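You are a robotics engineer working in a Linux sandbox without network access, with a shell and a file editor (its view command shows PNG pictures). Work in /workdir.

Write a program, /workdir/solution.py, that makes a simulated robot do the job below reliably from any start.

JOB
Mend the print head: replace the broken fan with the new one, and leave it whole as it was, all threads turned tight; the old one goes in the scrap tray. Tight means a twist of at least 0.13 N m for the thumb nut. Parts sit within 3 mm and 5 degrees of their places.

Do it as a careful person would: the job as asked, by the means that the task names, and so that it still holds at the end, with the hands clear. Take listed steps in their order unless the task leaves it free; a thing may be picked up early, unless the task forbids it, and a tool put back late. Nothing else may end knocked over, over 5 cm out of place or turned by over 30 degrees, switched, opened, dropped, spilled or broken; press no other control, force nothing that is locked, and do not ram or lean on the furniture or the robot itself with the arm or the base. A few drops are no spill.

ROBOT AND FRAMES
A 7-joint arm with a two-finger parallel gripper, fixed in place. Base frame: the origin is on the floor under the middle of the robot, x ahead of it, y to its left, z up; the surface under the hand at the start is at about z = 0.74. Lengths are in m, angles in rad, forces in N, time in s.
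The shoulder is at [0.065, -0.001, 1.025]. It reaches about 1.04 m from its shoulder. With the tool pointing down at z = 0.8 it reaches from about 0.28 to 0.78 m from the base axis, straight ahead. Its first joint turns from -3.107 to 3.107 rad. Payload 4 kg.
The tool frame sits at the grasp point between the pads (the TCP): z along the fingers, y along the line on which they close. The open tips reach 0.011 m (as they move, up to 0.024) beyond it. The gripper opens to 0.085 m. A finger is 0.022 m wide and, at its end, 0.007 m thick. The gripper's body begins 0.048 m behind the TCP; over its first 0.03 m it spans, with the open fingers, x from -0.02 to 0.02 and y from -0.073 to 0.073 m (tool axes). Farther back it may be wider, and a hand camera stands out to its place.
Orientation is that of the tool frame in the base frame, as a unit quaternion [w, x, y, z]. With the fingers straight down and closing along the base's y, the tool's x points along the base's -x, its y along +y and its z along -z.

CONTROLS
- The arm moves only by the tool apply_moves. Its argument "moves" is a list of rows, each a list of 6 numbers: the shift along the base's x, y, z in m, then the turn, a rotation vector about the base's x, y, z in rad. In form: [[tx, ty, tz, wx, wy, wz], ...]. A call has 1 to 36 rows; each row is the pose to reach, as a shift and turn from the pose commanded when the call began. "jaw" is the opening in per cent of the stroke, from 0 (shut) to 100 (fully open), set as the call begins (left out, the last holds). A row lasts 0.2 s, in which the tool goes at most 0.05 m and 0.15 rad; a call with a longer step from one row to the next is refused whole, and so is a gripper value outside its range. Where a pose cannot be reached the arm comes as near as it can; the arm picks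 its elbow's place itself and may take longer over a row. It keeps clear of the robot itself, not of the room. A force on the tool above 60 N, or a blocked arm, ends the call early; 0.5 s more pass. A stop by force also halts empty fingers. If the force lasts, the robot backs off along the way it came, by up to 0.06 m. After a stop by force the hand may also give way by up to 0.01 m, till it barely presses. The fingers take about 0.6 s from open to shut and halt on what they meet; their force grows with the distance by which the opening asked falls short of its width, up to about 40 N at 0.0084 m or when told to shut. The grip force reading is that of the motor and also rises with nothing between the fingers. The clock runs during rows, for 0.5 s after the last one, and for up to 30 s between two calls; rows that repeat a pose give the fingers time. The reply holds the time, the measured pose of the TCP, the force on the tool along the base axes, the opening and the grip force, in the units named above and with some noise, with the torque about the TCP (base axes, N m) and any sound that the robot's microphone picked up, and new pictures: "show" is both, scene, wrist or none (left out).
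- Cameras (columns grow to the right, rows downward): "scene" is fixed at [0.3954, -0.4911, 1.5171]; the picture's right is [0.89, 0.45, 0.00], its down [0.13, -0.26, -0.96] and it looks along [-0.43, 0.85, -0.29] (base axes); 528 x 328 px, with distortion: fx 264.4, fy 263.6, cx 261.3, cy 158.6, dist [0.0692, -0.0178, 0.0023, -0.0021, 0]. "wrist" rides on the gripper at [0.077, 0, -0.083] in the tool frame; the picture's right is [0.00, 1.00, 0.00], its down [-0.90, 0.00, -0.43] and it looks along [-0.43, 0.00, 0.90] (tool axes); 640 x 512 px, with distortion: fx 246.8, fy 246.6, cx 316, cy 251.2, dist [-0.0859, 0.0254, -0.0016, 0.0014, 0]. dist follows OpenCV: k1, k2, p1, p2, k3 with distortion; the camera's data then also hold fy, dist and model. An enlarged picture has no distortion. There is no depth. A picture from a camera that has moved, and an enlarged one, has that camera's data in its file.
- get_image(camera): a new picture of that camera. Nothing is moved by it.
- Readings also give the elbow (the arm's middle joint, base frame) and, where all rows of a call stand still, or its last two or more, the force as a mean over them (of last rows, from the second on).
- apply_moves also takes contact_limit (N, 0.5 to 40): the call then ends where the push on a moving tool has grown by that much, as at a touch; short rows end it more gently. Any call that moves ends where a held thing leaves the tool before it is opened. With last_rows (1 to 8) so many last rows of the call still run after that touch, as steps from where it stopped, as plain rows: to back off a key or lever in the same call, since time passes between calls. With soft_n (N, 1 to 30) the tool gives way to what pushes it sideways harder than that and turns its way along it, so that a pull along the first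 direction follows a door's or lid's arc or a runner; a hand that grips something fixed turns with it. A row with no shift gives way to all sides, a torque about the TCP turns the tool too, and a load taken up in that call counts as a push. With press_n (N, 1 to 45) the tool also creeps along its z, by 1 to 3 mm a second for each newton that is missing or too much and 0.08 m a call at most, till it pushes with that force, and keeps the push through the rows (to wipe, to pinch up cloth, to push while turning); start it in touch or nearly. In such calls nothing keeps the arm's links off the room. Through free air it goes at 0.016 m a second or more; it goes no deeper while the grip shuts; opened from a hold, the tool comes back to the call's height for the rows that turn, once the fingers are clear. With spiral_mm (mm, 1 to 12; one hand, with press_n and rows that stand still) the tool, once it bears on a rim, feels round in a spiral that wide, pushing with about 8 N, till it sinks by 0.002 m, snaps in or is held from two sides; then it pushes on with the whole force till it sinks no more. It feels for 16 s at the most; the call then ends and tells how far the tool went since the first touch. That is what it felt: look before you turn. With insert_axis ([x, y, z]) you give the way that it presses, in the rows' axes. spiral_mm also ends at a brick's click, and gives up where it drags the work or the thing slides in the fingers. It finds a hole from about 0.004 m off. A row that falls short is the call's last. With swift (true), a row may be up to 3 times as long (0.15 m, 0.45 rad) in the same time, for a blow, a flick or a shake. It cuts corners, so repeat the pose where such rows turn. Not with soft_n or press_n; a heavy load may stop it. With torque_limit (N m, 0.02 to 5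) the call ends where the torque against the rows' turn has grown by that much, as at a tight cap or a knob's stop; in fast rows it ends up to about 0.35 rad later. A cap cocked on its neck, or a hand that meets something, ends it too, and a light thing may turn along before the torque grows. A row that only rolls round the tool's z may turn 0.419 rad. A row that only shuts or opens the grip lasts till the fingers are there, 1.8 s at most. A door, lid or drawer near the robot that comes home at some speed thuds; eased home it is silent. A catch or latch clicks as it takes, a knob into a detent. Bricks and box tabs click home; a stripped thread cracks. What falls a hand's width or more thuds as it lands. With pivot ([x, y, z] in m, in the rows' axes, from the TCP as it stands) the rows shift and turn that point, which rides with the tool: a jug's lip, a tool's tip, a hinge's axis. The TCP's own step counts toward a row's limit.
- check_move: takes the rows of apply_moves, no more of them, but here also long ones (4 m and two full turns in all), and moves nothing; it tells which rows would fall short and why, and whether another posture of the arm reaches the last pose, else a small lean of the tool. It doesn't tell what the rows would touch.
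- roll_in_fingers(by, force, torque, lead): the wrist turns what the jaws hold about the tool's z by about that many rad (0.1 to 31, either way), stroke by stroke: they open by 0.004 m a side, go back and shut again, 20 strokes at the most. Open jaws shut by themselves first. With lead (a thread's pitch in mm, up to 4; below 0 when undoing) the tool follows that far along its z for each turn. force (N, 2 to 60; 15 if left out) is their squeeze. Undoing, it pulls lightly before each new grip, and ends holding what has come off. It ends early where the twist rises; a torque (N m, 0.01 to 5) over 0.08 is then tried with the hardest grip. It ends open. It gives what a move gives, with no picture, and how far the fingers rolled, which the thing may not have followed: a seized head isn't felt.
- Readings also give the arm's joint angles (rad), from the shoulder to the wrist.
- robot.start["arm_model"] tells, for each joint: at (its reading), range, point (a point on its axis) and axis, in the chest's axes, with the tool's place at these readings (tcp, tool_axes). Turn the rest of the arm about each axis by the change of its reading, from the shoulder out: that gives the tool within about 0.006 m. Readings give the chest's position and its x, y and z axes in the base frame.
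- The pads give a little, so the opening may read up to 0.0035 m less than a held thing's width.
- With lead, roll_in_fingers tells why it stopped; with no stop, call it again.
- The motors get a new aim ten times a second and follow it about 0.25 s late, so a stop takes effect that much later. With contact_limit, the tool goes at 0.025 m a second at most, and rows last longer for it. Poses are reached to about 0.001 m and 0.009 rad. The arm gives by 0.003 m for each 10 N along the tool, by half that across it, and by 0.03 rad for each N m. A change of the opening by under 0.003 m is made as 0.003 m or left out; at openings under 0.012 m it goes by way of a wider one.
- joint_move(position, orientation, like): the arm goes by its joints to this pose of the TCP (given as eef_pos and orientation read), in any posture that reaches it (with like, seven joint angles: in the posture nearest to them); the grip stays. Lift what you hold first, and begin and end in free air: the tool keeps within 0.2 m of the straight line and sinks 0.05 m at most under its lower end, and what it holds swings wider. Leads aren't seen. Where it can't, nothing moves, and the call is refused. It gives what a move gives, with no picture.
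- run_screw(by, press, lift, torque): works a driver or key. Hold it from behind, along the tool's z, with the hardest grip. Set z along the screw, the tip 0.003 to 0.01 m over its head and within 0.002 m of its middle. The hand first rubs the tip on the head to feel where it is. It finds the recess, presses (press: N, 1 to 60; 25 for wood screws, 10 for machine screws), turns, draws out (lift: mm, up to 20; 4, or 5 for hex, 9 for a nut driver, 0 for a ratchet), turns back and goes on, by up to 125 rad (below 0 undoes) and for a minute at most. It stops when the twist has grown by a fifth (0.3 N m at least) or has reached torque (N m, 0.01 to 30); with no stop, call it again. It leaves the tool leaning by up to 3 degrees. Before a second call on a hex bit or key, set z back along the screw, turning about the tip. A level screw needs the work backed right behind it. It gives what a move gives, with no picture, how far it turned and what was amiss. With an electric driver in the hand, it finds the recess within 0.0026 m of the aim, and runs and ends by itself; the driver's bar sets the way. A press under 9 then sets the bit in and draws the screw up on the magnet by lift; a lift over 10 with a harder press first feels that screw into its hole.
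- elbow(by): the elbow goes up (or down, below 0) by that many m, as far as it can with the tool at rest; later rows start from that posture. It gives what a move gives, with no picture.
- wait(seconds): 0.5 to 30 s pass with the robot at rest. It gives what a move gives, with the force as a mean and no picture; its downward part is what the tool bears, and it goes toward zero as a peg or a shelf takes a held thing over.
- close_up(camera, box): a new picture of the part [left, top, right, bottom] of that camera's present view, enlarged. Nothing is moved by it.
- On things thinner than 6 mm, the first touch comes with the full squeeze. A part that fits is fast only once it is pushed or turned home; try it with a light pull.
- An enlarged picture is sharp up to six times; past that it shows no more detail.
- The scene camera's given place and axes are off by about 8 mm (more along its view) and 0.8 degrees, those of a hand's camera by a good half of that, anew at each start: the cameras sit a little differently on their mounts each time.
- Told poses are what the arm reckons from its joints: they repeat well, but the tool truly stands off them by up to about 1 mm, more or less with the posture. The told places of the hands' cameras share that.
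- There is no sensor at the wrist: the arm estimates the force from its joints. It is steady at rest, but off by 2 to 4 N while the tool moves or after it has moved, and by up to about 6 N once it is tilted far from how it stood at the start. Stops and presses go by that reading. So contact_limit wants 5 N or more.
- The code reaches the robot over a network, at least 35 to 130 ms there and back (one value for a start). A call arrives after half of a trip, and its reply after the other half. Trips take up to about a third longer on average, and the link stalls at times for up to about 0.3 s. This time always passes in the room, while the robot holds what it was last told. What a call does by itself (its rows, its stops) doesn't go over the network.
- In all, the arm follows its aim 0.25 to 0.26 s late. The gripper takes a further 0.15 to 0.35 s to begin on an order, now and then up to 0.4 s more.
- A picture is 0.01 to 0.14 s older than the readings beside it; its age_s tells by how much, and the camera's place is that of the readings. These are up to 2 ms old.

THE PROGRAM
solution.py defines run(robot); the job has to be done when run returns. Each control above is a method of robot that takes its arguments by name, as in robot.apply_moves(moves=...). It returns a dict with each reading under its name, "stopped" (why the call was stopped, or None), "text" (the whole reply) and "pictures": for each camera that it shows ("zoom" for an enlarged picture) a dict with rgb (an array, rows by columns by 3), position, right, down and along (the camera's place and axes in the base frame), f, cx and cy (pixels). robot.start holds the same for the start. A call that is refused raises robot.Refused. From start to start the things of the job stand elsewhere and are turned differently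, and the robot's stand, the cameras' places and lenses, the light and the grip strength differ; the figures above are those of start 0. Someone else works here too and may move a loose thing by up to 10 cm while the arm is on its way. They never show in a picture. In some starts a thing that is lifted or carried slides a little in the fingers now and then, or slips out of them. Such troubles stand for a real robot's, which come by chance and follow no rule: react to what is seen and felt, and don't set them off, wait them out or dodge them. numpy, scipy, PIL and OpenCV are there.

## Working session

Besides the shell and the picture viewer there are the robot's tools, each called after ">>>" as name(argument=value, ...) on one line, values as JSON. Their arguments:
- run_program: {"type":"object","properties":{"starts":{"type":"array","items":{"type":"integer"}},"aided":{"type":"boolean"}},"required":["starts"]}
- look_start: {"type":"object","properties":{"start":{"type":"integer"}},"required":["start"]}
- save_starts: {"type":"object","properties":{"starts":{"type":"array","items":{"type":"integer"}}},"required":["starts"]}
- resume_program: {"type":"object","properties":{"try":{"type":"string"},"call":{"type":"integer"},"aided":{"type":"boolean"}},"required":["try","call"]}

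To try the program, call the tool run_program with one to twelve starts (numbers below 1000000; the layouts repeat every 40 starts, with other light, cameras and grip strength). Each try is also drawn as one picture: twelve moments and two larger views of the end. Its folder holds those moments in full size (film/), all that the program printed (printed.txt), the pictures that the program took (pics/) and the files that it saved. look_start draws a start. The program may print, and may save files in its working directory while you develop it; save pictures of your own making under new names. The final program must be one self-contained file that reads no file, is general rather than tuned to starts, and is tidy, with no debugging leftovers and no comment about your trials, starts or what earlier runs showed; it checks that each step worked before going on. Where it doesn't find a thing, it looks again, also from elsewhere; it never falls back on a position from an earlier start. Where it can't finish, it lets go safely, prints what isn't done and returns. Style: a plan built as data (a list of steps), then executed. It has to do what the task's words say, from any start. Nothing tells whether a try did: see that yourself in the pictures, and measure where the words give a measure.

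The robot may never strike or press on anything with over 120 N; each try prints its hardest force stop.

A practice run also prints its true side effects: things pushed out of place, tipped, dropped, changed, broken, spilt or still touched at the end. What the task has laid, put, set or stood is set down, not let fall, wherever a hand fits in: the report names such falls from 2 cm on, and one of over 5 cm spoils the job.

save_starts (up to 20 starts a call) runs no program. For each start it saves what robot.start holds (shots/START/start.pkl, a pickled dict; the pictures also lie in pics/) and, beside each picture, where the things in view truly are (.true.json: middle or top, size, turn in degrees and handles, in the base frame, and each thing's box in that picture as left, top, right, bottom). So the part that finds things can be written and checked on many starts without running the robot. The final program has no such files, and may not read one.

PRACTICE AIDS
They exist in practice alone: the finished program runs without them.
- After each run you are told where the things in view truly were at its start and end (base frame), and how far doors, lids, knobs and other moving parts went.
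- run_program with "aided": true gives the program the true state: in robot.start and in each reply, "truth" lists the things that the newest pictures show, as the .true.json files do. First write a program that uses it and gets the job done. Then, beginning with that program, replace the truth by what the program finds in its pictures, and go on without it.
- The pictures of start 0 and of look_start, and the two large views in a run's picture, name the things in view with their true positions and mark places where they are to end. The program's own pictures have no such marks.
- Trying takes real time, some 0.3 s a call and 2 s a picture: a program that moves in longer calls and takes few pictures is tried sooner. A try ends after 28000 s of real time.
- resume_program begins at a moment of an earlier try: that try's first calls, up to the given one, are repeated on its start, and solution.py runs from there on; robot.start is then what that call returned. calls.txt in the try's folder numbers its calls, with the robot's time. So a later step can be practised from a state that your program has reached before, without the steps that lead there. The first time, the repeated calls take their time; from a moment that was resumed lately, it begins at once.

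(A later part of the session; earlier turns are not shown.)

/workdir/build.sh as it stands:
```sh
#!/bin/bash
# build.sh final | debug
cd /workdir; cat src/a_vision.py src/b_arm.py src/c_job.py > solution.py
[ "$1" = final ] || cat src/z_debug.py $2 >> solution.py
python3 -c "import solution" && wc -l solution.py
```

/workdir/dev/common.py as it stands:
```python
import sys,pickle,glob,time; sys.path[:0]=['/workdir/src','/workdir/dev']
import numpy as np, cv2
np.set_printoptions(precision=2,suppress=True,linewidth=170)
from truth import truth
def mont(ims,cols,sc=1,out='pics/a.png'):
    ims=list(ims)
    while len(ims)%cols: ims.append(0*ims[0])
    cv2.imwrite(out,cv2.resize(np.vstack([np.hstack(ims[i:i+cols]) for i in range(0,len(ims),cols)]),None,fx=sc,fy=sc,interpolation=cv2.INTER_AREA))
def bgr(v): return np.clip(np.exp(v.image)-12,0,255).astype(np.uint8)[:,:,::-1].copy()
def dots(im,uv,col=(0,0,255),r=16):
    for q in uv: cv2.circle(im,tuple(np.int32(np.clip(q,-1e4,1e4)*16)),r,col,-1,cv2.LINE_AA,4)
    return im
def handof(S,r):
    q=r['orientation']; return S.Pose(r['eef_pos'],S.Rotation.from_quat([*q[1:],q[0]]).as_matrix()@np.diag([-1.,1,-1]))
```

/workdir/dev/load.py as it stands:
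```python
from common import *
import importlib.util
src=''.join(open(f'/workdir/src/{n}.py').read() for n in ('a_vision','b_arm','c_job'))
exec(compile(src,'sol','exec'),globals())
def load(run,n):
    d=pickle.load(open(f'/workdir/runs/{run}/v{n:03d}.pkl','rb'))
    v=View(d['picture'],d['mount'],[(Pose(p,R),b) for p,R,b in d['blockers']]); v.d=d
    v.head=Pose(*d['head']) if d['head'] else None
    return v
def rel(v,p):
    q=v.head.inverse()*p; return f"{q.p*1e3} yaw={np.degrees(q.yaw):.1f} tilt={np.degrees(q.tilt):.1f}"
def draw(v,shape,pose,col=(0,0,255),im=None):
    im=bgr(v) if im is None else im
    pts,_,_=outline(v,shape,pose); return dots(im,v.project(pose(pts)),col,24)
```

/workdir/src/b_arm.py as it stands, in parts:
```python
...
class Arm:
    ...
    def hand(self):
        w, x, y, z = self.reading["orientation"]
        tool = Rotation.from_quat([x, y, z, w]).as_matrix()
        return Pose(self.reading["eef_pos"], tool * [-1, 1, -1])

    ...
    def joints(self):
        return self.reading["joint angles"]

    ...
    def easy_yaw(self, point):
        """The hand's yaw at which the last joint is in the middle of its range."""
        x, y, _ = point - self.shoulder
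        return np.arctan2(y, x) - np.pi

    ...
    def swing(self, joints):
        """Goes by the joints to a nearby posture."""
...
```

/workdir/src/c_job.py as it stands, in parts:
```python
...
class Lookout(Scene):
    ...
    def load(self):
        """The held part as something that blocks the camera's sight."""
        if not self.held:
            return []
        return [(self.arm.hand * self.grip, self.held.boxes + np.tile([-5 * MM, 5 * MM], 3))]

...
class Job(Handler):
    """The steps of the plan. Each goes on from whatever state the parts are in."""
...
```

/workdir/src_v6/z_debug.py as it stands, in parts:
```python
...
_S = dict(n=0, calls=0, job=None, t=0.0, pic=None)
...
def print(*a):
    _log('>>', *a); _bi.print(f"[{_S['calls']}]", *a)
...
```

View /workdir/runs/036_start61/film.png

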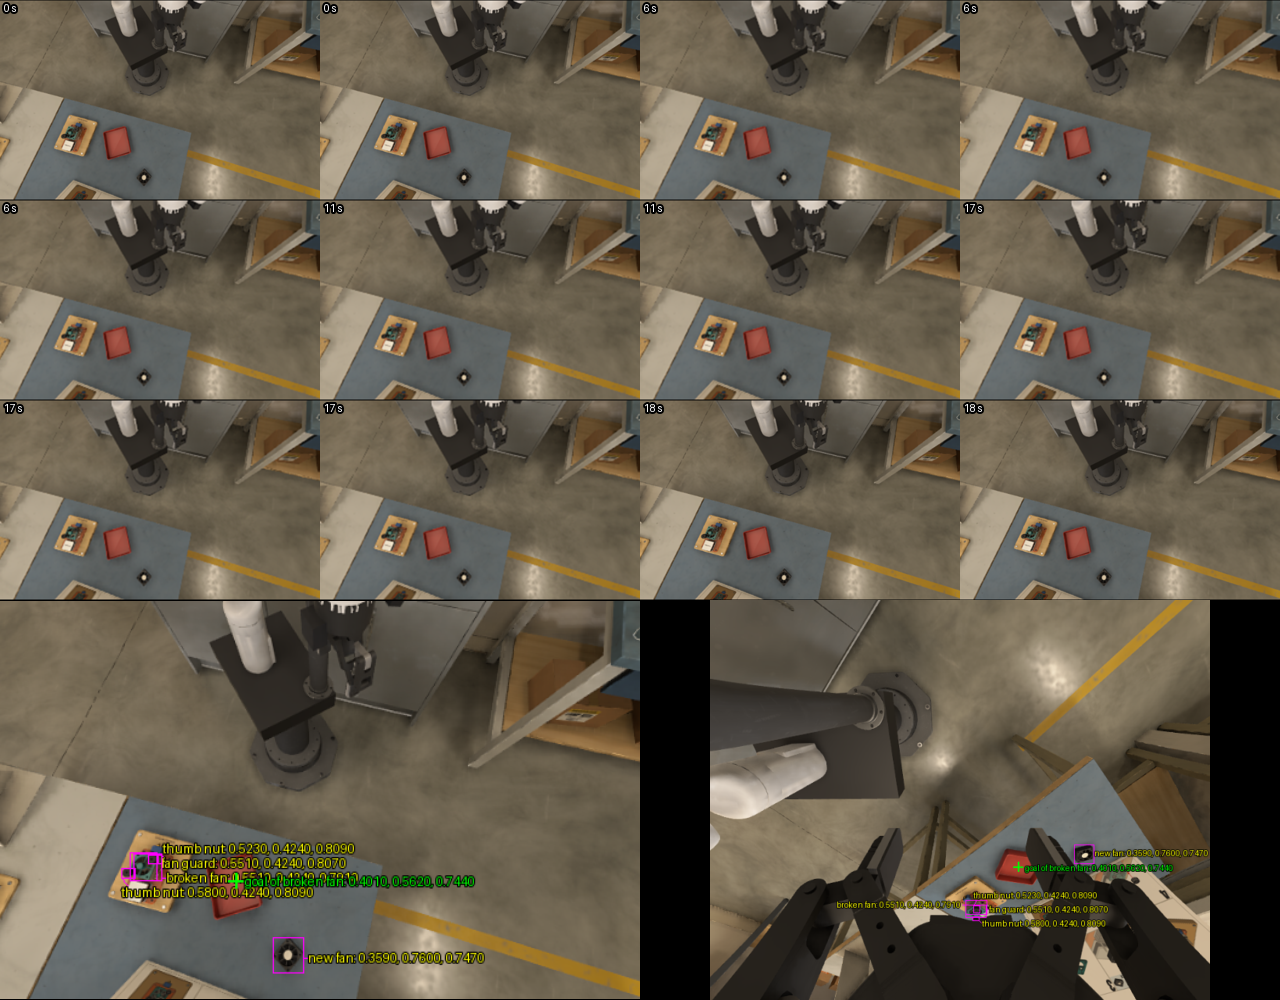

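View /workdir/runs/036_start57/film.png

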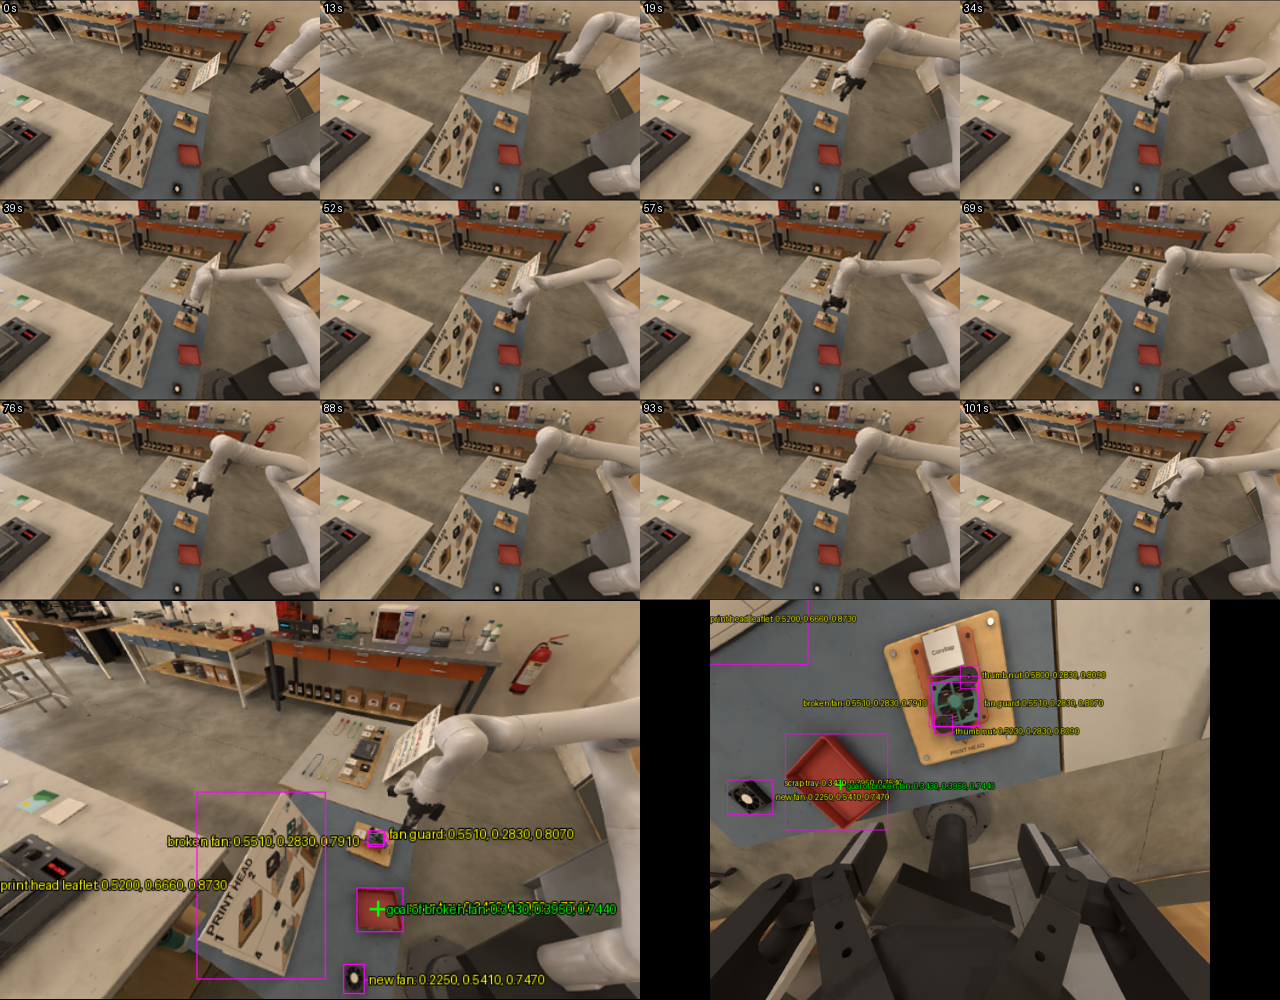

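```bash
cd /workdir && cat src/z_debug.py; ls shots | wc -l; python3 - <<'E'
import pickle,glob,numpy as np
np.set_printoptions(precision=2,suppress=True,linewidth=170)
for n in sorted(int(d.split('/')[1]) for d in glob.glob('shots/*/start.pkl')):
    s=pickle.load(open(f'shots/{n}/start.pkl','rb'))
    print(n,np.array(s['eef_pos']),np.array(s['orientation']),np.array(s['joint angles']),np.array(s['chest position']))
E
```

```text
# ================= development logging (not part of the final program) =================
import pickle as _pk, traceback as _tb
np.set_printoptions(precision=1, suppress=True, linewidth=200)
_S = dict(n=0, calls=0, job=None, t=0.0, pic=None)
import builtins as _bi
def _log(*a):
    with open('log.txt', 'a') as f: _bi.print(*a, file=f)
def print(*a):
    _log('>>', *a); _bi.print(f"[{_S['calls']}]", *a)
class _Proxy:
    def __init__(s, r): s._r = r; s.start = r.start; s.Refused = r.Refused
    def __getattr__(s, name):
        f = getattr(s._r, name)
        def call(**kw):
            _S['calls'] += 1
            r = f(**kw)
            if name in ('get_image', 'close_up'):
                _S['pic'] = list(r['pictures'].values())[0]; _S['truth'] = r.get('truth')
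            else:
                _S['t'] = r['time']
                o = {k: (round(v, 3) if isinstance(v, float) else v) for k, v in kw.items() if k != 'moves'}
                m = kw.get('moves', [[0]*6]); tail = ' | '.join(r['text'].split('chest axes')[-1].split('\n')[1:])
                j = _S['job']; p = np.array(r['eef_pos']); p = j.head.local(p) if j and j.head else p
                _log(f"  #{_S['calls']} {r['time']:.0f}s {name[:5]} n={len(m)} d={np.array(m[-1][:3])*1e3} {o} -> {p*1e3} w={r['grip_width']*1e3:.1f} F={r['ft_force']} Tz={r['ft_torque'][2]} j3={r['joint angles'][2]:.1f} j5={r['joint angles'][4]:.1f} j6={r['joint angles'][5]:.1f} j7={r['joint angles'][6]:.1f} {(r['stopped'] or '')[:60]} {tail[:150] if 'stopped in row' not in tail or 'heard' in tail else ''}")
            return r
        return call
def _rel(p):
    j = _S['job']; q = j.head.inverse() * p if j and j.head else p
    return f"{q.p*1e3} yaw={np.degrees(q.yaw):.1f} tilt={np.degrees(q.tilt):.1f}"
_view0 = Eye.view
def _view(self, picture, blockers):
    v = _view0(self, picture, blockers); _S['n'] += 1; j = _S['job']
    d = dict(picture=picture, mount=self.mount, blockers=[(b[0].p, b[0].R, b[1]) for b in v.blockers], truth=_S.get('truth'), call=_S['calls'],
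             reading={k: x for k, x in self.arm.reading.items() if k not in ('pictures', 'truth')}, head=(j.head.p, j.head.R) if j and j.head else None,
             parts={k: (p.pose.p, p.pose.R, p.missing) for k, p in j.parts.items() if p.pose} if j else {}, held=j.held.name if j and j.held else None)
    _pk.dump(d, open(f"v{_S['n']:03d}.pkl", 'wb')); v.number = _S['n']
    _log(f"  #{_S['calls']} picture v{_S['n']:03d} {'wide' if 'dist' in picture else 'zoom'}")
    return v
Eye.view = _view
_fit0 = fit
def _name(shape): return [k for k, v in globals().items() if v is shape and k.isupper()][0]
def fit(views, shape, start, doubt, axes=np.eye(3)):
    m = _fit0(views, shape, start, doubt, axes)
    if doubt is LOOSE: return m
    j = _S['job']; extra = ''
    if j.held and j.held.shape is shape: g = j.arm.hand.inverse() * m.pose; extra = f" in hand {g.p*1e3} tilt={np.degrees(g.tilt):.1f} (was {j.grip.p*1e3})"
    _log(f"    fit v{views[0].number:03d} {_name(shape)} share={m.share:.2f} {_rel(m.pose)}{extra}")
    return m
_gl0 = glimpse
def glimpse(view, shape, place):
    r = _gl0(view, shape, place); m = r[0]
    _log(f"    glimpse v{view.number:03d} {_name(shape)} at {_S['job'].head.local(place)*1e3} share={m.share:.2f} merit={m.merit:.0f} {_rel(m.pose)}")
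    _pk.dump(dict(place=place, shape=_name(shape)), open(f"g{view.number:03d}.pkl", 'wb'))
    return r
_bm0 = triangulate
def triangulate(views, shape, poses):
    ms = _bm0(views, shape, poses); m = max(ms, key=lambda m: m.merit)
    _log(f"    examine {[v.number for v in views]} {_name(shape)} share={m.share:.2f} merit={m.merit:.0f} {_rel(m.pose)} centre={_S['job'].head.local(m.pose(shape.centre))*1e3} | truth {_tr(shape)}")
    return ms
_pl0 = Part.place
def _pl(self, pose):
    _pl0(self, pose)
    if self.tumbled: _log(f"    placed {self.name} {_rel(pose)}")
Part.place = _pl
def _tr(shape):
    n = dict(NUT='thumb nut', GUARD='fan guard', NEW_FAN='new fan', OLD_FAN='broken fan', TRAY='scrap tray')[_name(shape)]
    return [(_S['job'].head.local(t['centre']) * 1e3, t.get('tilt')) for t in _S.get('truth') or [] if t['name'] == n and 'centre' in t]
_bg0 = Handler.best_grasp
def _bg(self, part):
    g = _bg0(self, part)
    if not self.on_studs(part):
        st = self.arm.state(g.hand); _log(f"    grasp {part.name} w={g.hold.width*1e3:.0f} yaw-easy={st[3]-self.arm.easy_yaw(g.hand.p):.2f} pitch={-np.arcsin(g.hand.R[2,0]):.2f} roll={g.hand.R[2,1]:.2f} part tilt={part.pose.tilt:.2f}")
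    return g
Handler.best_grasp = _bg
_pt0 = Handler.putting
def _pt(self, point):
    h = _pt0(self, point); st = self.arm.state(h)
    _log(f"    putting {self.held.name} at {self.head.local(point)*1e3} yaw-easy={st[3]-self.arm.easy_yaw(h.p):.2f} pitch={-np.arcsin(h.R[2,0]):.2f} part tilt={(h*self.grip).tilt:.2f}")
    return h
Handler.putting = _pt
_cal0 = Eye.calibrate
def _cal(self, s, h):
    r = _cal0(self, s, h); _log(f"    mount {self.mount*1e3} head {r[0].p*1e3} yaw {np.degrees(r[0].yaw):.2f} err {r[1]*1e3:.2f}"); return r
Eye.calibrate = _cal
_init0 = Job.__init__
def _init(self, robot): _S['job'] = None; _init0(self, robot); _S['job'] = self
Job.__init__ = _init
_perform0 = perform
def perform(job, step):
    _log(f"== {step.what} (t={_S['t']:.0f}, call {_S['calls']})")
    st = {k: v for k, v in job.__dict__.items() if k not in ('robot', 'arm', 'eye', 'bench')}
    return _perform0(job, step)
_run0 = run
def run(robot):
    _S.update(n=0, calls=0, job=None, t=0.0)
    try: _run0(_Proxy(robot))
    except Exception: print('CRASH', _tb.format_exc())
40
0 [0.14 0.44 1.06] [0. 0. 1. 0.] [ 1.34  0.33 -0.08  1.41  0.02  1.41  1.73] [0.   0.   1.02]
1 [0.02 0.46 1.03] [ 0. -0.  1.  0.] [ 1.63  0.38 -0.02  1.43  0.01  1.33  1.49] [-0.    0.    1.02]
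2 [0.12 0.47 1.01] [0. 0. 1. 0.] [ 1.41  0.42 -0.03  1.45  0.01  1.27  1.7 ] [0.   0.   1.02]
3 [0.36 0.29 1.02] [0. 0. 1. 0.] [ 0.68  0.29 -0.11  1.62  0.03  1.24  2.35] [ 0.   -0.    1.02]
4 [0.45 0.09 1.09] [0. 0. 1. 0.] [-0.55  0.43 -1.19  1.45  0.39  1.53  2.52] [0.   0.   1.02]
5 [0.32 0.33 1.09] [ 0. -0.  1.  0.] [ 0.89  0.26 -0.02  1.42  0.01  1.46  2.23] [0.   0.   1.02]
6 [0.03 0.38 1.08] [0. 0. 1. 0.] [1.64 0.16 0.   1.59 0.   1.4  1.5 ] [-0.   -0.    1.02]
7 [0.46 0.02 1.11] [0. 0. 1. 0.] [-0.79  0.59 -1.52  1.4   0.59  1.68  2.5 ] [0.   0.   1.02]
8 [0.45 0.08 1.03] [0. 0. 1. 0.] [-0.55  0.45 -1.11  1.61  0.41  1.35  2.52] [ 0.   -0.    1.02]
9 [0.46 0.05 1.1 ] [0. 0. 1. 0.] [-0.72  0.62 -1.55  1.42  0.62  1.68  2.39] [ 0.   -0.    1.02]
10 [0.28 0.25 1.11] [0. 0. 1. 0.] [ 0.83  0.05 -0.03  1.59  0.    1.5   2.28] [0.   0.   1.02]
11 [0.42 0.17 1.03] [-0.  0.  1.  0.] [-0.04  0.32 -0.66  1.6   0.2   1.29  2.5 ] [-0.    0.    1.02]
12 [0.46 0.01 1.03] [0. 0. 1. 0.] [-0.73  0.45 -1.13  1.61  0.41  1.35  2.69] [0.   0.   1.02]
13 [0.46 0.29 1.03] [0. 0. 1. 0.] [ 0.48  0.47 -0.23  1.32  0.1   1.36  2.44] [0.   0.   1.02]
14 [0.33 0.31 1.02] [ 0. -0.  1.  0.] [0.85 0.27 0.   1.61 0.   1.26 2.3 ] [-0.    0.    1.02]
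15 [0.42 0.21 1.11] [0. 0. 1. 0.] [ 0.2   0.29 -0.46  1.36  0.13  1.52  2.5 ] [-0.   -0.    1.02]
16 [0.19 0.42 1.06] [ 0. -0.  1. -0.] [ 1.27  0.31 -0.01  1.43  0.    1.41  1.86] [-0.    0.    1.02]
17 [0.19 0.42 1.01] [0. 0. 1. 0.] [ 1.27  0.34 -0.    1.55  0.    1.24  1.87] [ 0.   -0.    1.02]
18 [0.44 0.12 1.01] [0. 0. 1. 0.] [-0.34  0.38 -0.88  1.68  0.3   1.23  2.53] [-0.    0.    1.02]
19 [0.49 0.19 1.11] [0. 0. 1. 0.] [ 0.07  0.45 -0.59  1.15  0.25  1.61  2.53] [ 0.   -0.    1.02]
20 [0.4  0.18 1.07] [0. 0. 1. 0.] [-0.06  0.23 -0.67  1.56  0.15  1.4   2.51] [-0.   -0.    1.02]
21 [0.45 0.11 1.12] [ 0. -0.  1. -0.] [-0.45  0.37 -1.09  1.38  0.33  1.58  2.55] [0.   0.   1.02]
22 [0.49 0.24 1.02] [-0. -0.  1.  0.] [ 0.24  0.5  -0.45  1.35  0.22  1.34  2.45] [-0.    0.    1.02]
23 [0.46 0.03 1.11] [ 0. -0.  1.  0.] [-0.77  0.57 -1.5   1.38  0.57  1.69  2.51] [-0.   -0.    1.02]
24 [0.3  0.34 1.09] [0. 0. 1. 0.] [ 0.95  0.26  0.01  1.4  -0.    1.48  2.2 ] [-0.    0.    1.02]
25 [0.45 0.11 1.12] [0. 0. 1. 0.] [-0.47  0.38 -1.09  1.38  0.34  1.58  2.55] [ 0.   -0.    1.02]
26 [0.46 0.25 1.03] [0. 0. 1. 0.] [ 0.34  0.43 -0.33  1.38  0.14  1.36  2.47] [0.   0.   1.02]
27 [0.12 0.43 1.01] [0. 0. 1. 0.] [1.42 0.34 0.   1.54 0.   1.25 1.72] [-0.   -0.    1.02]
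28 [0.54 0.09 1.01] [-0. -0.  1.  0.] [-0.35  0.63 -0.97  1.38  0.52  1.39  2.53] [0.   0.   1.02]
29 [0.46 0.04 1.09] [0. 0. 1. 0.] [-0.74  0.65 -1.58  1.45  0.65  1.67  2.38] [0.   0.   1.02]
30 [0.47 0.16 1.08] [0. 0. 1. 0.] [-0.13  0.39 -0.75  1.38  0.26  1.48  2.54] [0.   0.   1.02]
31 [0.26 0.38 1.06] [0. 0. 1. 0.] [ 1.05  0.29 -0.05  1.48  0.02  1.38  2.04] [0.   0.   1.02]
32 [0.12 0.42 1.1 ] [0. 0. 1. 0.] [ 1.44  0.27  0.03  1.36 -0.01  1.5   1.73] [-0.   -0.    1.02]
33 [0.32 0.33 1.03] [ 0. -0.  1. -0.] [ 0.85  0.29 -0.04  1.57  0.01  1.29  2.24] [0.   0.   1.02]
34 [0.16 0.34 1.09] [0. 0. 1. 0.] [ 1.27  0.1  -0.01  1.6   0.    1.44  1.87] [0.   0.   1.02]
35 [0.28 0.36 1.04] [ 0. -0.  1.  0.] [ 0.99  0.29 -0.04  1.54  0.01  1.31  2.11] [-0.    0.    1.02]
36 [ 0.5  -0.07  1.06] [ 0. -0.  1.  0.] [ 0.22  0.33  0.54  1.44 -0.17  1.41 -2.82] [0.   0.   1.02]
37 [0.18 0.42 1.08] [0. 0. 1. 0.] [ 1.31  0.31  0.01  1.37 -0.    1.46  1.84] [-0.   -0.    1.02]
38 [0.46 0.03 1.06] [ 0. -0.  1.  0.] [-0.67  0.41 -1.09  1.54  0.36  1.41  2.69] [ 0.   -0.    1.02]
39 [0.43 0.17 1.07] [ 0. -0.  1. -0.] [ 0.01  0.28 -0.58  1.51  0.16  1.39  2.55] [ 0.   -0.    1.02]
```

>>> save_starts(starts=[57,61,100,101,102,103,104,105,106,107,108,109,110,111,112,113,114,115,116,117])

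```text
shots/57: start.pkl, pics/000_scene.true.json, pics/000_wrist.true.json
shots/61: start.pkl, pics/000_scene.true.json, pics/000_wrist.true.json
shots/100: start.pkl, pics/000_scene.true.json, pics/000_wrist.true.json
shots/101: start.pkl, pics/000_scene.true.json, pics/000_wrist.true.json
shots/102: start.pkl, pics/000_scene.true.json, pics/000_wrist.true.json
shots/103: start.pkl, pics/000_scene.true.json, pics/000_wrist.true.json
shots/104: start.pkl, pics/000_scene.true.json, pics/000_wrist.true.json
shots/105: start.pkl, pics/000_scene.true.json, pics/000_wrist.true.json
shots/106: start.pkl, pics/000_scene.true.json, pics/000_wrist.true.json
shots/107: start.pkl, pics/000_scene.true.json, pics/000_wrist.true.json
shots/108: start.pkl, pics/000_scene.true.json, pics/000_wrist.true.json
shots/109: start.pkl, pics/000_scene.true.json, pics/000_wrist.true.json
shots/110: start.pkl, pics/000_scene.true.json, pics/000_wrist.true.json
shots/111: start.pkl, pics/000_scene.true.json, pics/000_wrist.true.json
shots/112: start.pkl, pics/000_scene.true.json, pics/000_wrist.true.json
shots/113: start.pkl, pics/000_scene.true.json, pics/000_wrist.true.json
shots/114: start.pkl, pics/000_scene.true.json, pics/000_wrist.true.json
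shots/115: start.pkl, pics/000_scene.true.json, pics/000_wrist.true.json
shots/116: start.pkl, pics/000_scene.true.json, pics/000_wrist.true.json
shots/117: start.pkl, pics/000_scene.true.json, pics/000_wrist.true.json
```

>>> save_starts(starts=[118,119,120,121,122,123,124,125,126,127,128,129,130,131,132,133,134,135,136,137])

```text
shots/118: start.pkl, pics/000_scene.true.json, pics/000_wrist.true.json
shots/119: start.pkl, pics/000_scene.true.json, pics/000_wrist.true.json
shots/120: start.pkl, pics/000_scene.true.json, pics/000_wrist.true.json
shots/121: start.pkl, pics/000_scene.true.json, pics/000_wrist.true.json
shots/122: start.pkl, pics/000_scene.true.json, pics/000_wrist.true.json
shots/123: start.pkl, pics/000_scene.true.json, pics/000_wrist.true.json
shots/124: start.pkl, pics/000_scene.true.json, pics/000_wrist.true.json
shots/125: start.pkl, pics/000_scene.true.json, pics/000_wrist.true.json
shots/126: start.pkl, pics/000_scene.true.json, pics/000_wrist.true.json
shots/127: start.pkl, pics/000_scene.true.json, pics/000_wrist.true.json
shots/128: start.pkl, pics/000_scene.true.json, pics/000_wrist.true.json
shots/129: start.pkl, pics/000_scene.true.json, pics/000_wrist.true.json
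shots/130: start.pkl, pics/000_scene.true.json, pics/000_wrist.true.json
shots/131: start.pkl, pics/000_scene.true.json, pics/000_wrist.true.json
shots/132: start.pkl, pics/000_scene.true.json, pics/000_wrist.true.json
shots/133: start.pkl, pics/000_scene.true.json, pics/000_wrist.true.json
shots/134: start.pkl, pics/000_scene.true.json, pics/000_wrist.true.json
shots/135: start.pkl, pics/000_scene.true.json, pics/000_wrist.true.json
shots/136: start.pkl, pics/000_scene.true.json, pics/000_wrist.true.json
shots/137: start.pkl, pics/000_scene.true.json, pics/000_wrist.true.json
```

>>> save_starts(starts=[138,139,140,141,142,143,144,145,146,147,148,149,150,151,152,153,154,155,156,157])

```text
shots/138: start.pkl, pics/000_scene.true.json, pics/000_wrist.true.json
shots/139: start.pkl, pics/000_scene.true.json, pics/000_wrist.true.json
shots/140: start.pkl, pics/000_scene.true.json, pics/000_wrist.true.json
shots/141: start.pkl, pics/000_scene.true.json, pics/000_wrist.true.json
shots/142: start.pkl, pics/000_scene.true.json, pics/000_wrist.true.json
shots/143: start.pkl, pics/000_scene.true.json, pics/000_wrist.true.json
shots/144: start.pkl, pics/000_scene.true.json, pics/000_wrist.true.json
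shots/145: start.pkl, pics/000_scene.true.json, pics/000_wrist.true.json
shots/146: start.pkl, pics/000_scene.true.json, pics/000_wrist.true.json
shots/147: start.pkl, pics/000_scene.true.json, pics/000_wrist.true.json
shots/148: start.pkl, pics/000_scene.true.json, pics/000_wrist.true.json
shots/149: start.pkl, pics/000_scene.true.json, pics/000_wrist.true.json
shots/150: start.pkl, pics/000_scene.true.json, pics/000_wrist.true.json
shots/151: start.pkl, pics/000_scene.true.json, pics/000_wrist.true.json
shots/152: start.pkl, pics/000_scene.true.json, pics/000_wrist.true.json
shots/153: start.pkl, pics/000_scene.true.json, pics/000_wrist.true.json
shots/154: start.pkl, pics/000_scene.true.json, pics/000_wrist.true.json
shots/155: start.pkl, pics/000_scene.true.json, pics/000_wrist.true.json
shots/156: start.pkl, pics/000_scene.true.json, pics/000_wrist.true.json
shots/157: start.pkl, pics/000_scene.true.json, pics/000_wrist.true.json
```

>>> save_starts(starts=[158,159,160,161,162,163,164,165,166,167,168,169,170,171,172,173,174,175,176,177])

```text
shots/158: start.pkl, pics/000_scene.true.json, pics/000_wrist.true.json
shots/159: start.pkl, pics/000_scene.true.json, pics/000_wrist.true.json
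shots/160: start.pkl, pics/000_scene.true.json, pics/000_wrist.true.json
shots/161: start.pkl, pics/000_scene.true.json, pics/000_wrist.true.json
shots/162: start.pkl, pics/000_scene.true.json, pics/000_wrist.true.json
shots/163: start.pkl, pics/000_scene.true.json, pics/000_wrist.true.json
shots/164: start.pkl, pics/000_scene.true.json, pics/000_wrist.true.json
shots/165: start.pkl, pics/000_scene.true.json, pics/000_wrist.true.json
shots/166: start.pkl, pics/000_scene.true.json, pics/000_wrist.true.json
shots/167: start.pkl, pics/000_scene.true.json, pics/000_wrist.true.json
shots/168: start.pkl, pics/000_scene.true.json, pics/000_wrist.true.json
shots/169: start.pkl, pics/000_scene.true.json, pics/000_wrist.true.json
shots/170: start.pkl, pics/000_scene.true.json, pics/000_wrist.true.json
shots/171: start.pkl, pics/000_scene.true.json, pics/000_wrist.true.json
shots/172: start.pkl, pics/000_scene.true.json, pics/000_wrist.true.json
shots/173: start.pkl, pics/000_scene.true.json, pics/000_wrist.true.json
shots/174: start.pkl, pics/000_scene.true.json, pics/000_wrist.true.json
shots/175: start.pkl, pics/000_scene.true.json, pics/000_wrist.true.json
shots/176: start.pkl, pics/000_scene.true.json, pics/000_wrist.true.json
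shots/177: start.pkl, pics/000_scene.true.json, pics/000_wrist.true.json
```

>>> save_starts(starts=[178,179,180,181,182,183,184,185,186,187,188,189,190,191,192,193,194,195,196,197])

```text
shots/178: start.pkl, pics/000_scene.true.json, pics/000_wrist.true.json
shots/179: start.pkl, pics/000_scene.true.json, pics/000_wrist.true.json
shots/180: start.pkl, pics/000_scene.true.json, pics/000_wrist.true.json
shots/181: start.pkl, pics/000_scene.true.json, pics/000_wrist.true.json
shots/182: start.pkl, pics/000_scene.true.json, pics/000_wrist.true.json
shots/183: start.pkl, pics/000_scene.true.json, pics/000_wrist.true.json
shots/184: start.pkl, pics/000_scene.true.json, pics/000_wrist.true.json
shots/185: start.pkl, pics/000_scene.true.json, pics/000_wrist.true.json
shots/186: start.pkl, pics/000_scene.true.json, pics/000_wrist.true.json
shots/187: start.pkl, pics/000_scene.true.json, pics/000_wrist.true.json
shots/188: start.pkl, pics/000_scene.true.json, pics/000_wrist.true.json
shots/189: start.pkl, pics/000_scene.true.json, pics/000_wrist.true.json
shots/190: start.pkl, pics/000_scene.true.json, pics/000_wrist.true.json
shots/191: start.pkl, pics/000_scene.true.json, pics/000_wrist.true.json
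shots/192: start.pkl, pics/000_scene.true.json, pics/000_wrist.true.json
shots/193: start.pkl, pics/000_scene.true.json, pics/000_wrist.true.json
shots/194: start.pkl, pics/000_scene.true.json, pics/000_wrist.true.json
shots/195: start.pkl, pics/000_scene.true.json, pics/000_wrist.true.json
shots/196: start.pkl, pics/000_scene.true.json, pics/000_wrist.true.json
shots/197: start.pkl, pics/000_scene.true.json, pics/000_wrist.true.json
```

>>> save_starts(starts=[198,199,200,201,202,203,204,205,206,207,208,209,210,211,212,213,214,215,216,217])

```text
shots/198: start.pkl, pics/000_scene.true.json, pics/000_wrist.true.json
shots/199: start.pkl, pics/000_scene.true.json, pics/000_wrist.true.json
shots/200: start.pkl, pics/000_scene.true.json, pics/000_wrist.true.json
shots/201: start.pkl, pics/000_scene.true.json, pics/000_wrist.true.json
shots/202: start.pkl, pics/000_scene.true.json, pics/000_wrist.true.json
shots/203: start.pkl, pics/000_scene.true.json, pics/000_wrist.true.json
shots/204: start.pkl, pics/000_scene.true.json, pics/000_wrist.true.json
shots/205: start.pkl, pics/000_scene.true.json, pics/000_wrist.true.json
shots/206: start.pkl, pics/000_scene.true.json, pics/000_wrist.true.json
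shots/207: start.pkl, pics/000_scene.true.json, pics/000_wrist.true.json
shots/208: start.pkl, pics/000_scene.true.json, pics/000_wrist.true.json
shots/209: start.pkl, pics/000_scene.true.json, pics/000_wrist.true.json
shots/210: start.pkl, pics/000_scene.true.json, pics/000_wrist.true.json
shots/211: start.pkl, pics/000_scene.true.json, pics/000_wrist.true.json
shots/212: start.pkl, pics/000_scene.true.json, pics/000_wrist.true.json
shots/213: start.pkl, pics/000_scene.true.json, pics/000_wrist.true.json
shots/214: start.pkl, pics/000_scene.true.json, pics/000_wrist.true.json
shots/215: start.pkl, pics/000_scene.true.json, pics/000_wrist.true.json
shots/216: start.pkl, pics/000_scene.true.json, pics/000_wrist.true.json
shots/217: start.pkl, pics/000_scene.true.json, pics/000_wrist.true.json
```

```bash
cd /workdir && cat > dev/t42.py <<'E'
import pickle,glob,numpy as np
np.set_printoptions(precision=2,suppress=True,linewidth=170)
rows=[]
for n in sorted(int(d.split('/')[1]) for d in glob.glob('shots/*/start.pkl')):
    s=pickle.load(open(f'shots/{n}/start.pkl','rb'))
    rows.append([n,*s['eef_pos'],*s['joint angles'],*s['elbow'],*s['pictures']['scene']['position']])
R=np.array(rows); np.save('dev/starts.npy',R)
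b=np.arctan2(R[:,2],R[:,1]-0.065); r=np.hypot(R[:,2],R[:,1]-0.065)
print('n',len(R),'z',R[:,3].min(),R[:,3].max(),'r',r.min(),r.max(),'bearing',b.min(),b.max())
for k in np.argsort(b):
    if b[k]<0.06 or b[k]>1.4 or r[k]<0.33 or abs(R[k,6])>1.4: print(int(R[k,0]),int(R[k,0])%40,f'b={b[k]:.2f} r={r[k]:.2f} z={R[k,3]:.2f}',R[k,4:11],R[k,11:14])
s=pickle.load(open(f'shots/61/start.pkl','rb')); print(s['arm_model']); print(s['pictures']['scene']['position'], s.keys())
E
python3 dev/t42.py
```

```text
n 160 z 1.0054 1.1156 r 0.33073289827291147 0.49372154095198234 bearing -0.197891149064932 1.703661754170547
209 9 b=-0.20 r=0.40 z=1.05 [ 0.19  0.24  0.5   1.59 -0.12  1.34 -2.82] [0.16 0.01 1.43]
36 36 b=-0.15 r=0.44 z=1.06 [ 0.22  0.33  0.54  1.44 -0.17  1.41 -2.82] [0.2  0.03 1.42]
57 17 b=-0.15 r=0.40 z=1.08 [ 2.08 -0.76  1.38  1.55  0.76  1.72  2.51] [ 0.21 -0.24  1.33]
129 9 b=-0.10 r=0.44 z=1.02 [ 0.38  0.41  0.7   1.52 -0.27  1.31 -2.79] [0.22 0.06 1.41]
169 9 b=-0.09 r=0.40 z=1.09 [ 2.15 -0.75  1.36  1.5   0.74  1.76  2.47] [ 0.22 -0.23  1.34]
205 5 b=-0.08 r=0.46 z=1.03 [-0.78  0.87 -1.55  1.41  0.88  1.66  2.48] [ 0.28 -0.23  1.3 ]
161 1 b=-0.05 r=0.39 z=1.03 [ 2.2  -0.89  1.33  1.66  0.86  1.7   2.29] [ 0.26 -0.26  1.29]
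170 10 b=-0.05 r=0.42 z=1.04 [ 2.23 -0.83  1.42  1.56  0.83  1.69  2.39] [ 0.26 -0.24  1.31]
115 35 b=-0.04 r=0.40 z=1.09 [ 2.18 -0.72  1.4   1.51  0.72  1.72  2.44] [ 0.23 -0.22  1.35]
101 21 b=0.02 r=0.39 z=1.10 [-0.83  0.61 -1.55  1.42  0.62  1.68  2.51] [ 0.21 -0.18  1.37]
132 12 b=0.03 r=0.39 z=1.09 [-0.82  0.63 -1.57  1.44  0.64  1.67  2.47] [ 0.22 -0.19  1.37]
203 3 b=0.03 r=0.40 z=1.10 [-0.81  0.63 -1.56  1.44  0.63  1.67  2.48] [ 0.22 -0.18  1.37]
12 12 b=0.04 r=0.39 z=1.03 [-0.73  0.45 -1.13  1.61  0.41  1.35  2.69] [ 0.19 -0.12  1.41]
144 24 b=0.04 r=0.48 z=1.01 [-0.48  0.61 -0.92  1.39  0.48  1.38  2.71] [ 0.27 -0.12  1.37]
7 7 b=0.05 r=0.40 z=1.11 [-0.79  0.59 -1.52  1.4   0.59  1.68  2.5 ] [ 0.21 -0.17  1.38]
147 27 b=0.06 r=0.39 z=1.02 [ 2.26 -0.73  1.52  1.69  0.73  1.52  2.34] [ 0.24 -0.21  1.34]
23 23 b=0.07 r=0.39 z=1.11 [-0.77  0.57 -1.5   1.38  0.57  1.69  2.51] [ 0.21 -0.16  1.38]
184 24 b=0.09 r=0.39 z=1.10 [-0.78  0.56 -1.5   1.43  0.56  1.65  2.48] [ 0.21 -0.16  1.38]
29 29 b=0.11 r=0.39 z=1.09 [-0.74  0.65 -1.58  1.45  0.65  1.67  2.38] [ 0.24 -0.18  1.36]
185 25 b=0.11 r=0.40 z=1.10 [-0.73  0.6  -1.53  1.41  0.61  1.68  2.42] [ 0.23 -0.17  1.38]
176 16 b=0.12 r=0.40 z=1.11 [-0.69  0.56 -1.43  1.38  0.56  1.66  2.48] [ 0.22 -0.15  1.39]
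9 9 b=0.13 r=0.40 z=1.10 [-0.72  0.62 -1.55  1.42  0.62  1.68  2.39] [ 0.23 -0.17  1.37]
127 7 b=0.16 r=0.40 z=1.11 [-0.69  0.6  -1.53  1.4   0.6   1.68  2.39] [ 0.23 -0.16  1.38]
160 0 b=1.40 r=0.40 z=1.02 [ 1.34  0.26 -0.06  1.64  0.02  1.24  1.74] [0.09 0.1  1.43]
113 33 b=1.40 r=0.43 z=1.08 [ 1.41  0.3   0.02  1.4  -0.01  1.45  1.76] [0.09 0.12 1.43]
0 0 b=1.41 r=0.44 z=1.06 [ 1.34  0.33 -0.08  1.41  0.02  1.41  1.73] [0.1  0.13 1.42]
194 34 b=1.43 r=0.36 z=1.08 [ 1.4   0.13 -0.01  1.61  0.    1.41  1.73] [0.07 0.05 1.44]
32 32 b=1.43 r=0.43 z=1.10 [ 1.44  0.27  0.03  1.36 -0.01  1.5   1.73] [0.08 0.11 1.43]
27 27 b=1.43 r=0.44 z=1.01 [1.42 0.34 0.   1.54 0.   1.25 1.72] [0.09 0.14 1.42]
134 14 b=1.44 r=0.41 z=1.07 [ 1.37  0.24 -0.07  1.51  0.02  1.39  1.71] [0.09 0.1  1.43]
2 2 b=1.44 r=0.47 z=1.01 [ 1.41  0.42 -0.03  1.45  0.01  1.27  1.7 ] [0.09 0.17 1.41]
157 37 b=1.47 r=0.36 z=1.11 [ 1.45  0.12 -0.    1.52  0.    1.5   1.69] [0.07 0.05 1.44]
177 17 b=1.49 r=0.45 z=1.04 [ 1.46  0.35 -0.02  1.45  0.01  1.34  1.67] [0.08 0.14 1.42]
118 38 b=1.49 r=0.45 z=1.07 [ 1.5   0.34  0.04  1.38 -0.01  1.43  1.68] [0.07 0.14 1.42]
130 10 b=1.49 r=0.44 z=1.03 [ 1.45  0.34 -0.04  1.5   0.01  1.3   1.65] [0.08 0.14 1.42]
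156 36 b=1.52 r=0.37 z=1.09 [ 1.48  0.13 -0.03  1.56  0.    1.45  1.63] [0.07 0.06 1.44]
148 28 b=1.54 r=0.45 z=1.04 [ 1.5   0.35 -0.03  1.43  0.01  1.36  1.61] [0.08 0.14 1.42]
188 28 b=1.54 r=0.37 z=1.10 [ 1.49  0.13 -0.03  1.55  0.01  1.46  1.62] [0.07 0.06 1.44]
186 26 b=1.60 r=0.46 z=1.06 [ 1.6   0.35  0.03  1.37 -0.01  1.42  1.57] [0.06 0.14 1.42]
122 2 b=1.62 r=0.46 z=1.05 [ 1.65  0.36  0.06  1.4  -0.02  1.39  1.56] [0.05 0.15 1.42]
154 34 b=1.62 r=0.46 z=1.02 [1.61 0.38 0.   1.47 0.   1.29 1.53] [0.06 0.16 1.42]
105 25 b=1.63 r=0.46 z=1.06 [ 1.66  0.36  0.07  1.38 -0.02  1.41  1.54] [0.05 0.15 1.42]
100 20 b=1.63 r=0.37 z=1.08 [1.61 0.15 0.   1.59 0.   1.4  1.53] [0.06 0.06 1.44]
6 6 b=1.66 r=0.38 z=1.08 [1.64 0.16 0.   1.59 0.   1.4  1.5 ] [0.06 0.07 1.44]
1 1 b=1.66 r=0.46 z=1.03 [ 1.63  0.38 -0.02  1.43  0.01  1.33  1.49] [0.06 0.15 1.42]
61 21 b=1.68 r=0.38 z=1.08 [1.66 0.16 0.   1.58 0.   1.4  1.48] [0.06 0.07 1.44]
112 32 b=1.70 r=0.38 z=1.08 [1.69 0.16 0.   1.57 0.   1.41 1.46] [0.06 0.07 1.44]
{'at': [1.66312, 0.1604, -0.00052, 1.57778, 0.0, 1.4029, 1.47847], 'range': [[-3.05433, 3.05433], [-2.19911, 2.19911], [-3.05433, 3.05433], [0.03491, 2.53073], [-3.05433, 3.05433], [-2.04204, 2.04204], [-3.05433, 3.05433]], 'point': [[0.06, 0.0, -0.1284], [0.0654, 0.0005, 0.0], [0.0686, 0.0346, 0.2077], [0.0592, 0.0674, 0.4154], [0.0338, 0.2715, 0.3806], [0.0239, 0.3755, 0.363], [0.0237, 0.3755, 0.1955]], 'axis': [[0.0, 0.0, 1.0], [-0.9957, -0.0921, 0.0], [0.0147, -0.1591, -0.9872], [-0.9957, -0.0926, 0.0001], [0.0913, -0.9818, 0.1667], [-0.9957, -0.0926, 0.0001], [0.0001, -0.0004, 1.0]], 'slides': [False, False, False, False, False, False, False], 'tcp': [0.0237, 0.3756, 0.0535], 'tool_axes': [[-1.0, -0.0005, 0.0001], [-0.0005, 1.0, 0.0004], [-0.0001, 0.0004, -1.0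]]}
[0.22 0.65 1.51] dict_keys(['stopped', 'text', 'time', 'eef_pos', 'orientation', 'ft_force', 'ft_torque', 'grip_width', 'finger_force', 'joint angles', 'elbow', 'chest position', 'chest axes', 'pictures', 'arm_model'])
```

```bash
cd /workdir && cat > dev/probe_open.py <<'E'

def run(robot):
    _S.update(n=0, calls=0, job=None, t=0.0)
    job = Job(robot); arm = job.arm
    np.set_printoptions(precision=2, suppress=True, linewidth=200)
    P = _bi.print
    P('joints', np.array(arm.joints), arm.hand.p)
    if arm.joints[1] > 0:
        for d in ([1,0,0],[-1,0,0],[0,1,0],[0,-1,0],[0,0,1],[0,0,-1],[1,1,0],[1,0,-1],[0,1,-1]):
            rows = [[*(np.array(d)*0.02*k).tolist(),0,0,0] for k in range(1,6)]
            P(d, robot.check_move(moves=rows)['text'][:260].replace('\n',' '))
        for w in (-1,1):
            rows = [[0,0,0,0,0,w*0.1*k] for k in range(1,6)]
            P('turn', w, robot.check_move(moves=rows)['text'][:260].replace('\n',' '))
    home = np.array([min(arm.easy_yaw(arm.hand.p)+np.pi, 1.0), 0.3, 0, 1.4, 0, 1.4, 0])
    try:
        arm.swing(home); P('one hop', np.array(arm.joints), arm.hand.p, arm.reading['stopped'], arm.reading['time'])
    except robot.Refused as e:
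        P('refused', e)
        for j in np.linspace(arm.joints, home, 16)[1:]:
            try: arm.swing(j); P('hop', np.array(arm.joints), arm.hand.p, arm.reading['stopped'])
            except robot.Refused as e: P('refused', e)
E
./build.sh debug dev/probe_open.py; python3 - <<'E'
import sys; sys.path.insert(0,'dev')
from load import *
ims=[cv2.resize(pickle.load(open(f'shots/{n}/start.pkl','rb'))['pictures']['scene']['rgb'][:,:,::-1],(660,410)) for n in (112,6,100,188,156,157)]
mont(ims,3)
E
```

```text
1804 solution.py
```

>>> run_program(starts=[61,112,57,161])

```text
start 61: the program ran to its end; ended at 6 s after 12 calls; force stops 0; side effects: none; picture: runs/043_start61/film.png
truly, at the start (base frame, m): new fan middle [0.359, 0.76, 0.747], turned -72.0 degrees; fan guard middle [0.551, 0.424, 0.807], turned -45.0 degrees; thumb nut middle [0.523, 0.424, 0.809], turned -45.0 degrees; thumb nut middle [0.58, 0.424, 0.809], turned -45.0 degrees; broken fan middle [0.551, 0.424, 0.791], turned -45.0 degrees; scrap tray top [0.401, 0.562, 0.744], turned 76.0 degrees
truly, at the end (base frame, m): new fan middle [0.359, 0.76, 0.747], turned -72.0 degrees; fan guard middle [0.551, 0.424, 0.807], turned -45.0 degrees; thumb nut middle [0.523, 0.424, 0.809], turned -45.0 degrees; thumb nut middle [0.58, 0.424, 0.809], turned -45.0 degrees; broken fan middle [0.551, 0.424, 0.791], turned -45.0 degrees; scrap tray top [0.401, 0.562, 0.744], turned 76.0 degrees; scrap tray middle [0.401, 0.562, 0.754], turned 76.0 degrees
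joints [1.66 0.16 0.   1.58 0.   1.4  1.48] [0.02 0.38 1.08]
[1, 0, 0] every row is in reach
[-1, 0, 0] would fall short: row 2, 3, 4, 5 (row 2: the arm would meet the robot's body; short by 0.019 m and 0.0 rad; another posture of the arm reaches the last pose)
[0, 1, 0] every row is in reach
[0, -1, 0] every row is in reach
[0, 0, 1] would fall short: row 3, 4, 5 (row 3: the arm would meet the robot's body; short by 0.019 m and 0.0 rad; another posture of the arm reaches the last pose)
[0, 0, -1] every row is in reach
[1, 1, 0] every row is in reach
[1, 0, -1] every row is in reach
[0, 1, -1] every row is in reach
turn -1 every row is in reach
turn 1 every row is in reach
one hop [ 1.02  0.3   0.03  1.4  -0.01  1.41  0.01] [0.3  0.38 1.08] None 6.3

start 112: the program ran to its end; ended at 5 s after 12 calls; force stops 0; side effects: none; picture: runs/043_start112/film.png
truly, at the start (base frame, m): new fan middle [0.24, 0.731, 0.747], turned 135.0 degrees; fan guard middle [0.551, 0.424, 0.807], turned -45.0 degrees; thumb nut middle [0.523, 0.424, 0.809], turned -45.0 degrees; thumb nut middle [0.58, 0.424, 0.809], turned -45.0 degrees; broken fan middle [0.551, 0.424, 0.791], turned -45.0 degrees; scrap tray top [0.367, 0.645, 0.744], turned -22.0 degrees
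truly, at the end (base frame, m): new fan middle [0.24, 0.731, 0.747], turned 135.0 degrees; fan guard middle [0.551, 0.424, 0.807], turned -45.0 degrees; thumb nut middle [0.523, 0.424, 0.809], turned -45.0 degrees; thumb nut middle [0.58, 0.424, 0.809], turned -45.0 degrees; broken fan middle [0.551, 0.424, 0.791], turned -45.0 degrees; scrap tray top [0.367, 0.645, 0.744], turned -22.0 degrees; scrap tray middle [0.367, 0.645, 0.754], turned -22.0 degrees
joints [1.69 0.16 0.   1.57 0.   1.41 1.46] [0.01 0.38 1.08]
[1, 0, 0] every row is in reach
[-1, 0, 0] every row is in reach
[0, 1, 0] every row is in reach
[0, -1, 0] every row is in reach
[0, 0, 1] every row is in reach
[0, 0, -1] every row is in reach
[1, 1, 0] every row is in reach
[1, 0, -1] every row is in reach
[0, 1, -1] every row is in reach
turn -1 every row is in reach
turn 1 every row is in reach
one hop [ 0.99  0.3  -0.01  1.4   0.    1.41  0.  ] [0.3  0.38 1.08] None 5.4

start 57: the program ran to its end; ended at 8 s after 1 calls; force stops 0; side effects: none; picture: runs/043_start57/film.png
truly, at the start (base frame, m): new fan middle [0.225, 0.541, 0.747], turned -123.0 degrees; fan guard middle [0.551, 0.283, 0.807], turned -45.0 degrees; thumb nut middle [0.523, 0.283, 0.809], turned -45.0 degrees; thumb nut middle [0.58, 0.283, 0.809], turned -45.0 degrees; broken fan middle [0.551, 0.283, 0.791], turned -45.0 degrees; scrap tray top [0.343, 0.395, 0.744], turned -113.0 degrees
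truly, at the end (base frame, m): new fan middle [0.225, 0.541, 0.747], turned -123.0 degrees; fan guard middle [0.551, 0.283, 0.807], turned -45.0 degrees; thumb nut middle [0.523, 0.283, 0.809], turned -45.0 degrees; thumb nut middle [0.58, 0.283, 0.809], turned -45.0 degrees; broken fan middle [0.551, 0.283, 0.791], turned -45.0 degrees; scrap tray top [0.343, 0.395, 0.744], turned -113.0 degrees
joints [ 2.08 -0.76  1.38  1.55  0.76  1.72  2.51] [ 0.46 -0.06  1.08]
one hop [-0.14  0.3   0.01  1.4  -0.    1.4   0.  ] [ 0.5  -0.07  1.08] None 8.0

start 161: the program ran to its end; ended at 7 s after 1 calls; force stops 0; side effects: none; picture: runs/043_start161/film.png
truly, at the start (base frame, m): new fan middle [0.288, 0.683, 0.747], turned 49.0 degrees; fan guard middle [0.587, 0.389, 0.807], turned -45.0 degrees; thumb nut middle [0.559, 0.389, 0.809], turned -45.0 degrees; thumb nut middle [0.615, 0.389, 0.809], turned -45.0 degrees; broken fan middle [0.587, 0.389, 0.791], turned -45.0 degrees; scrap tray top [0.397, 0.602, 0.744], turned 46.0 degrees
truly, at the end (base frame, m): new fan middle [0.288, 0.683, 0.747], turned 49.0 degrees; fan guard middle [0.587, 0.389, 0.807], turned -45.0 degrees; thumb nut middle [0.559, 0.389, 0.809], turned -45.0 degrees; thumb nut middle [0.615, 0.389, 0.809], turned -45.0 degrees; broken fan middle [0.587, 0.389, 0.791], turned -45.0 degrees; scrap tray top [0.397, 0.602, 0.744], turned 46.0 degrees
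joints [ 2.2  -0.89  1.33  1.66  0.86  1.7   2.29] [ 0.46 -0.02  1.03]
one hop [-0.03  0.3   0.03  1.4  -0.01  1.4   0.01] [ 0.51 -0.02  1.08] None 7.4
```

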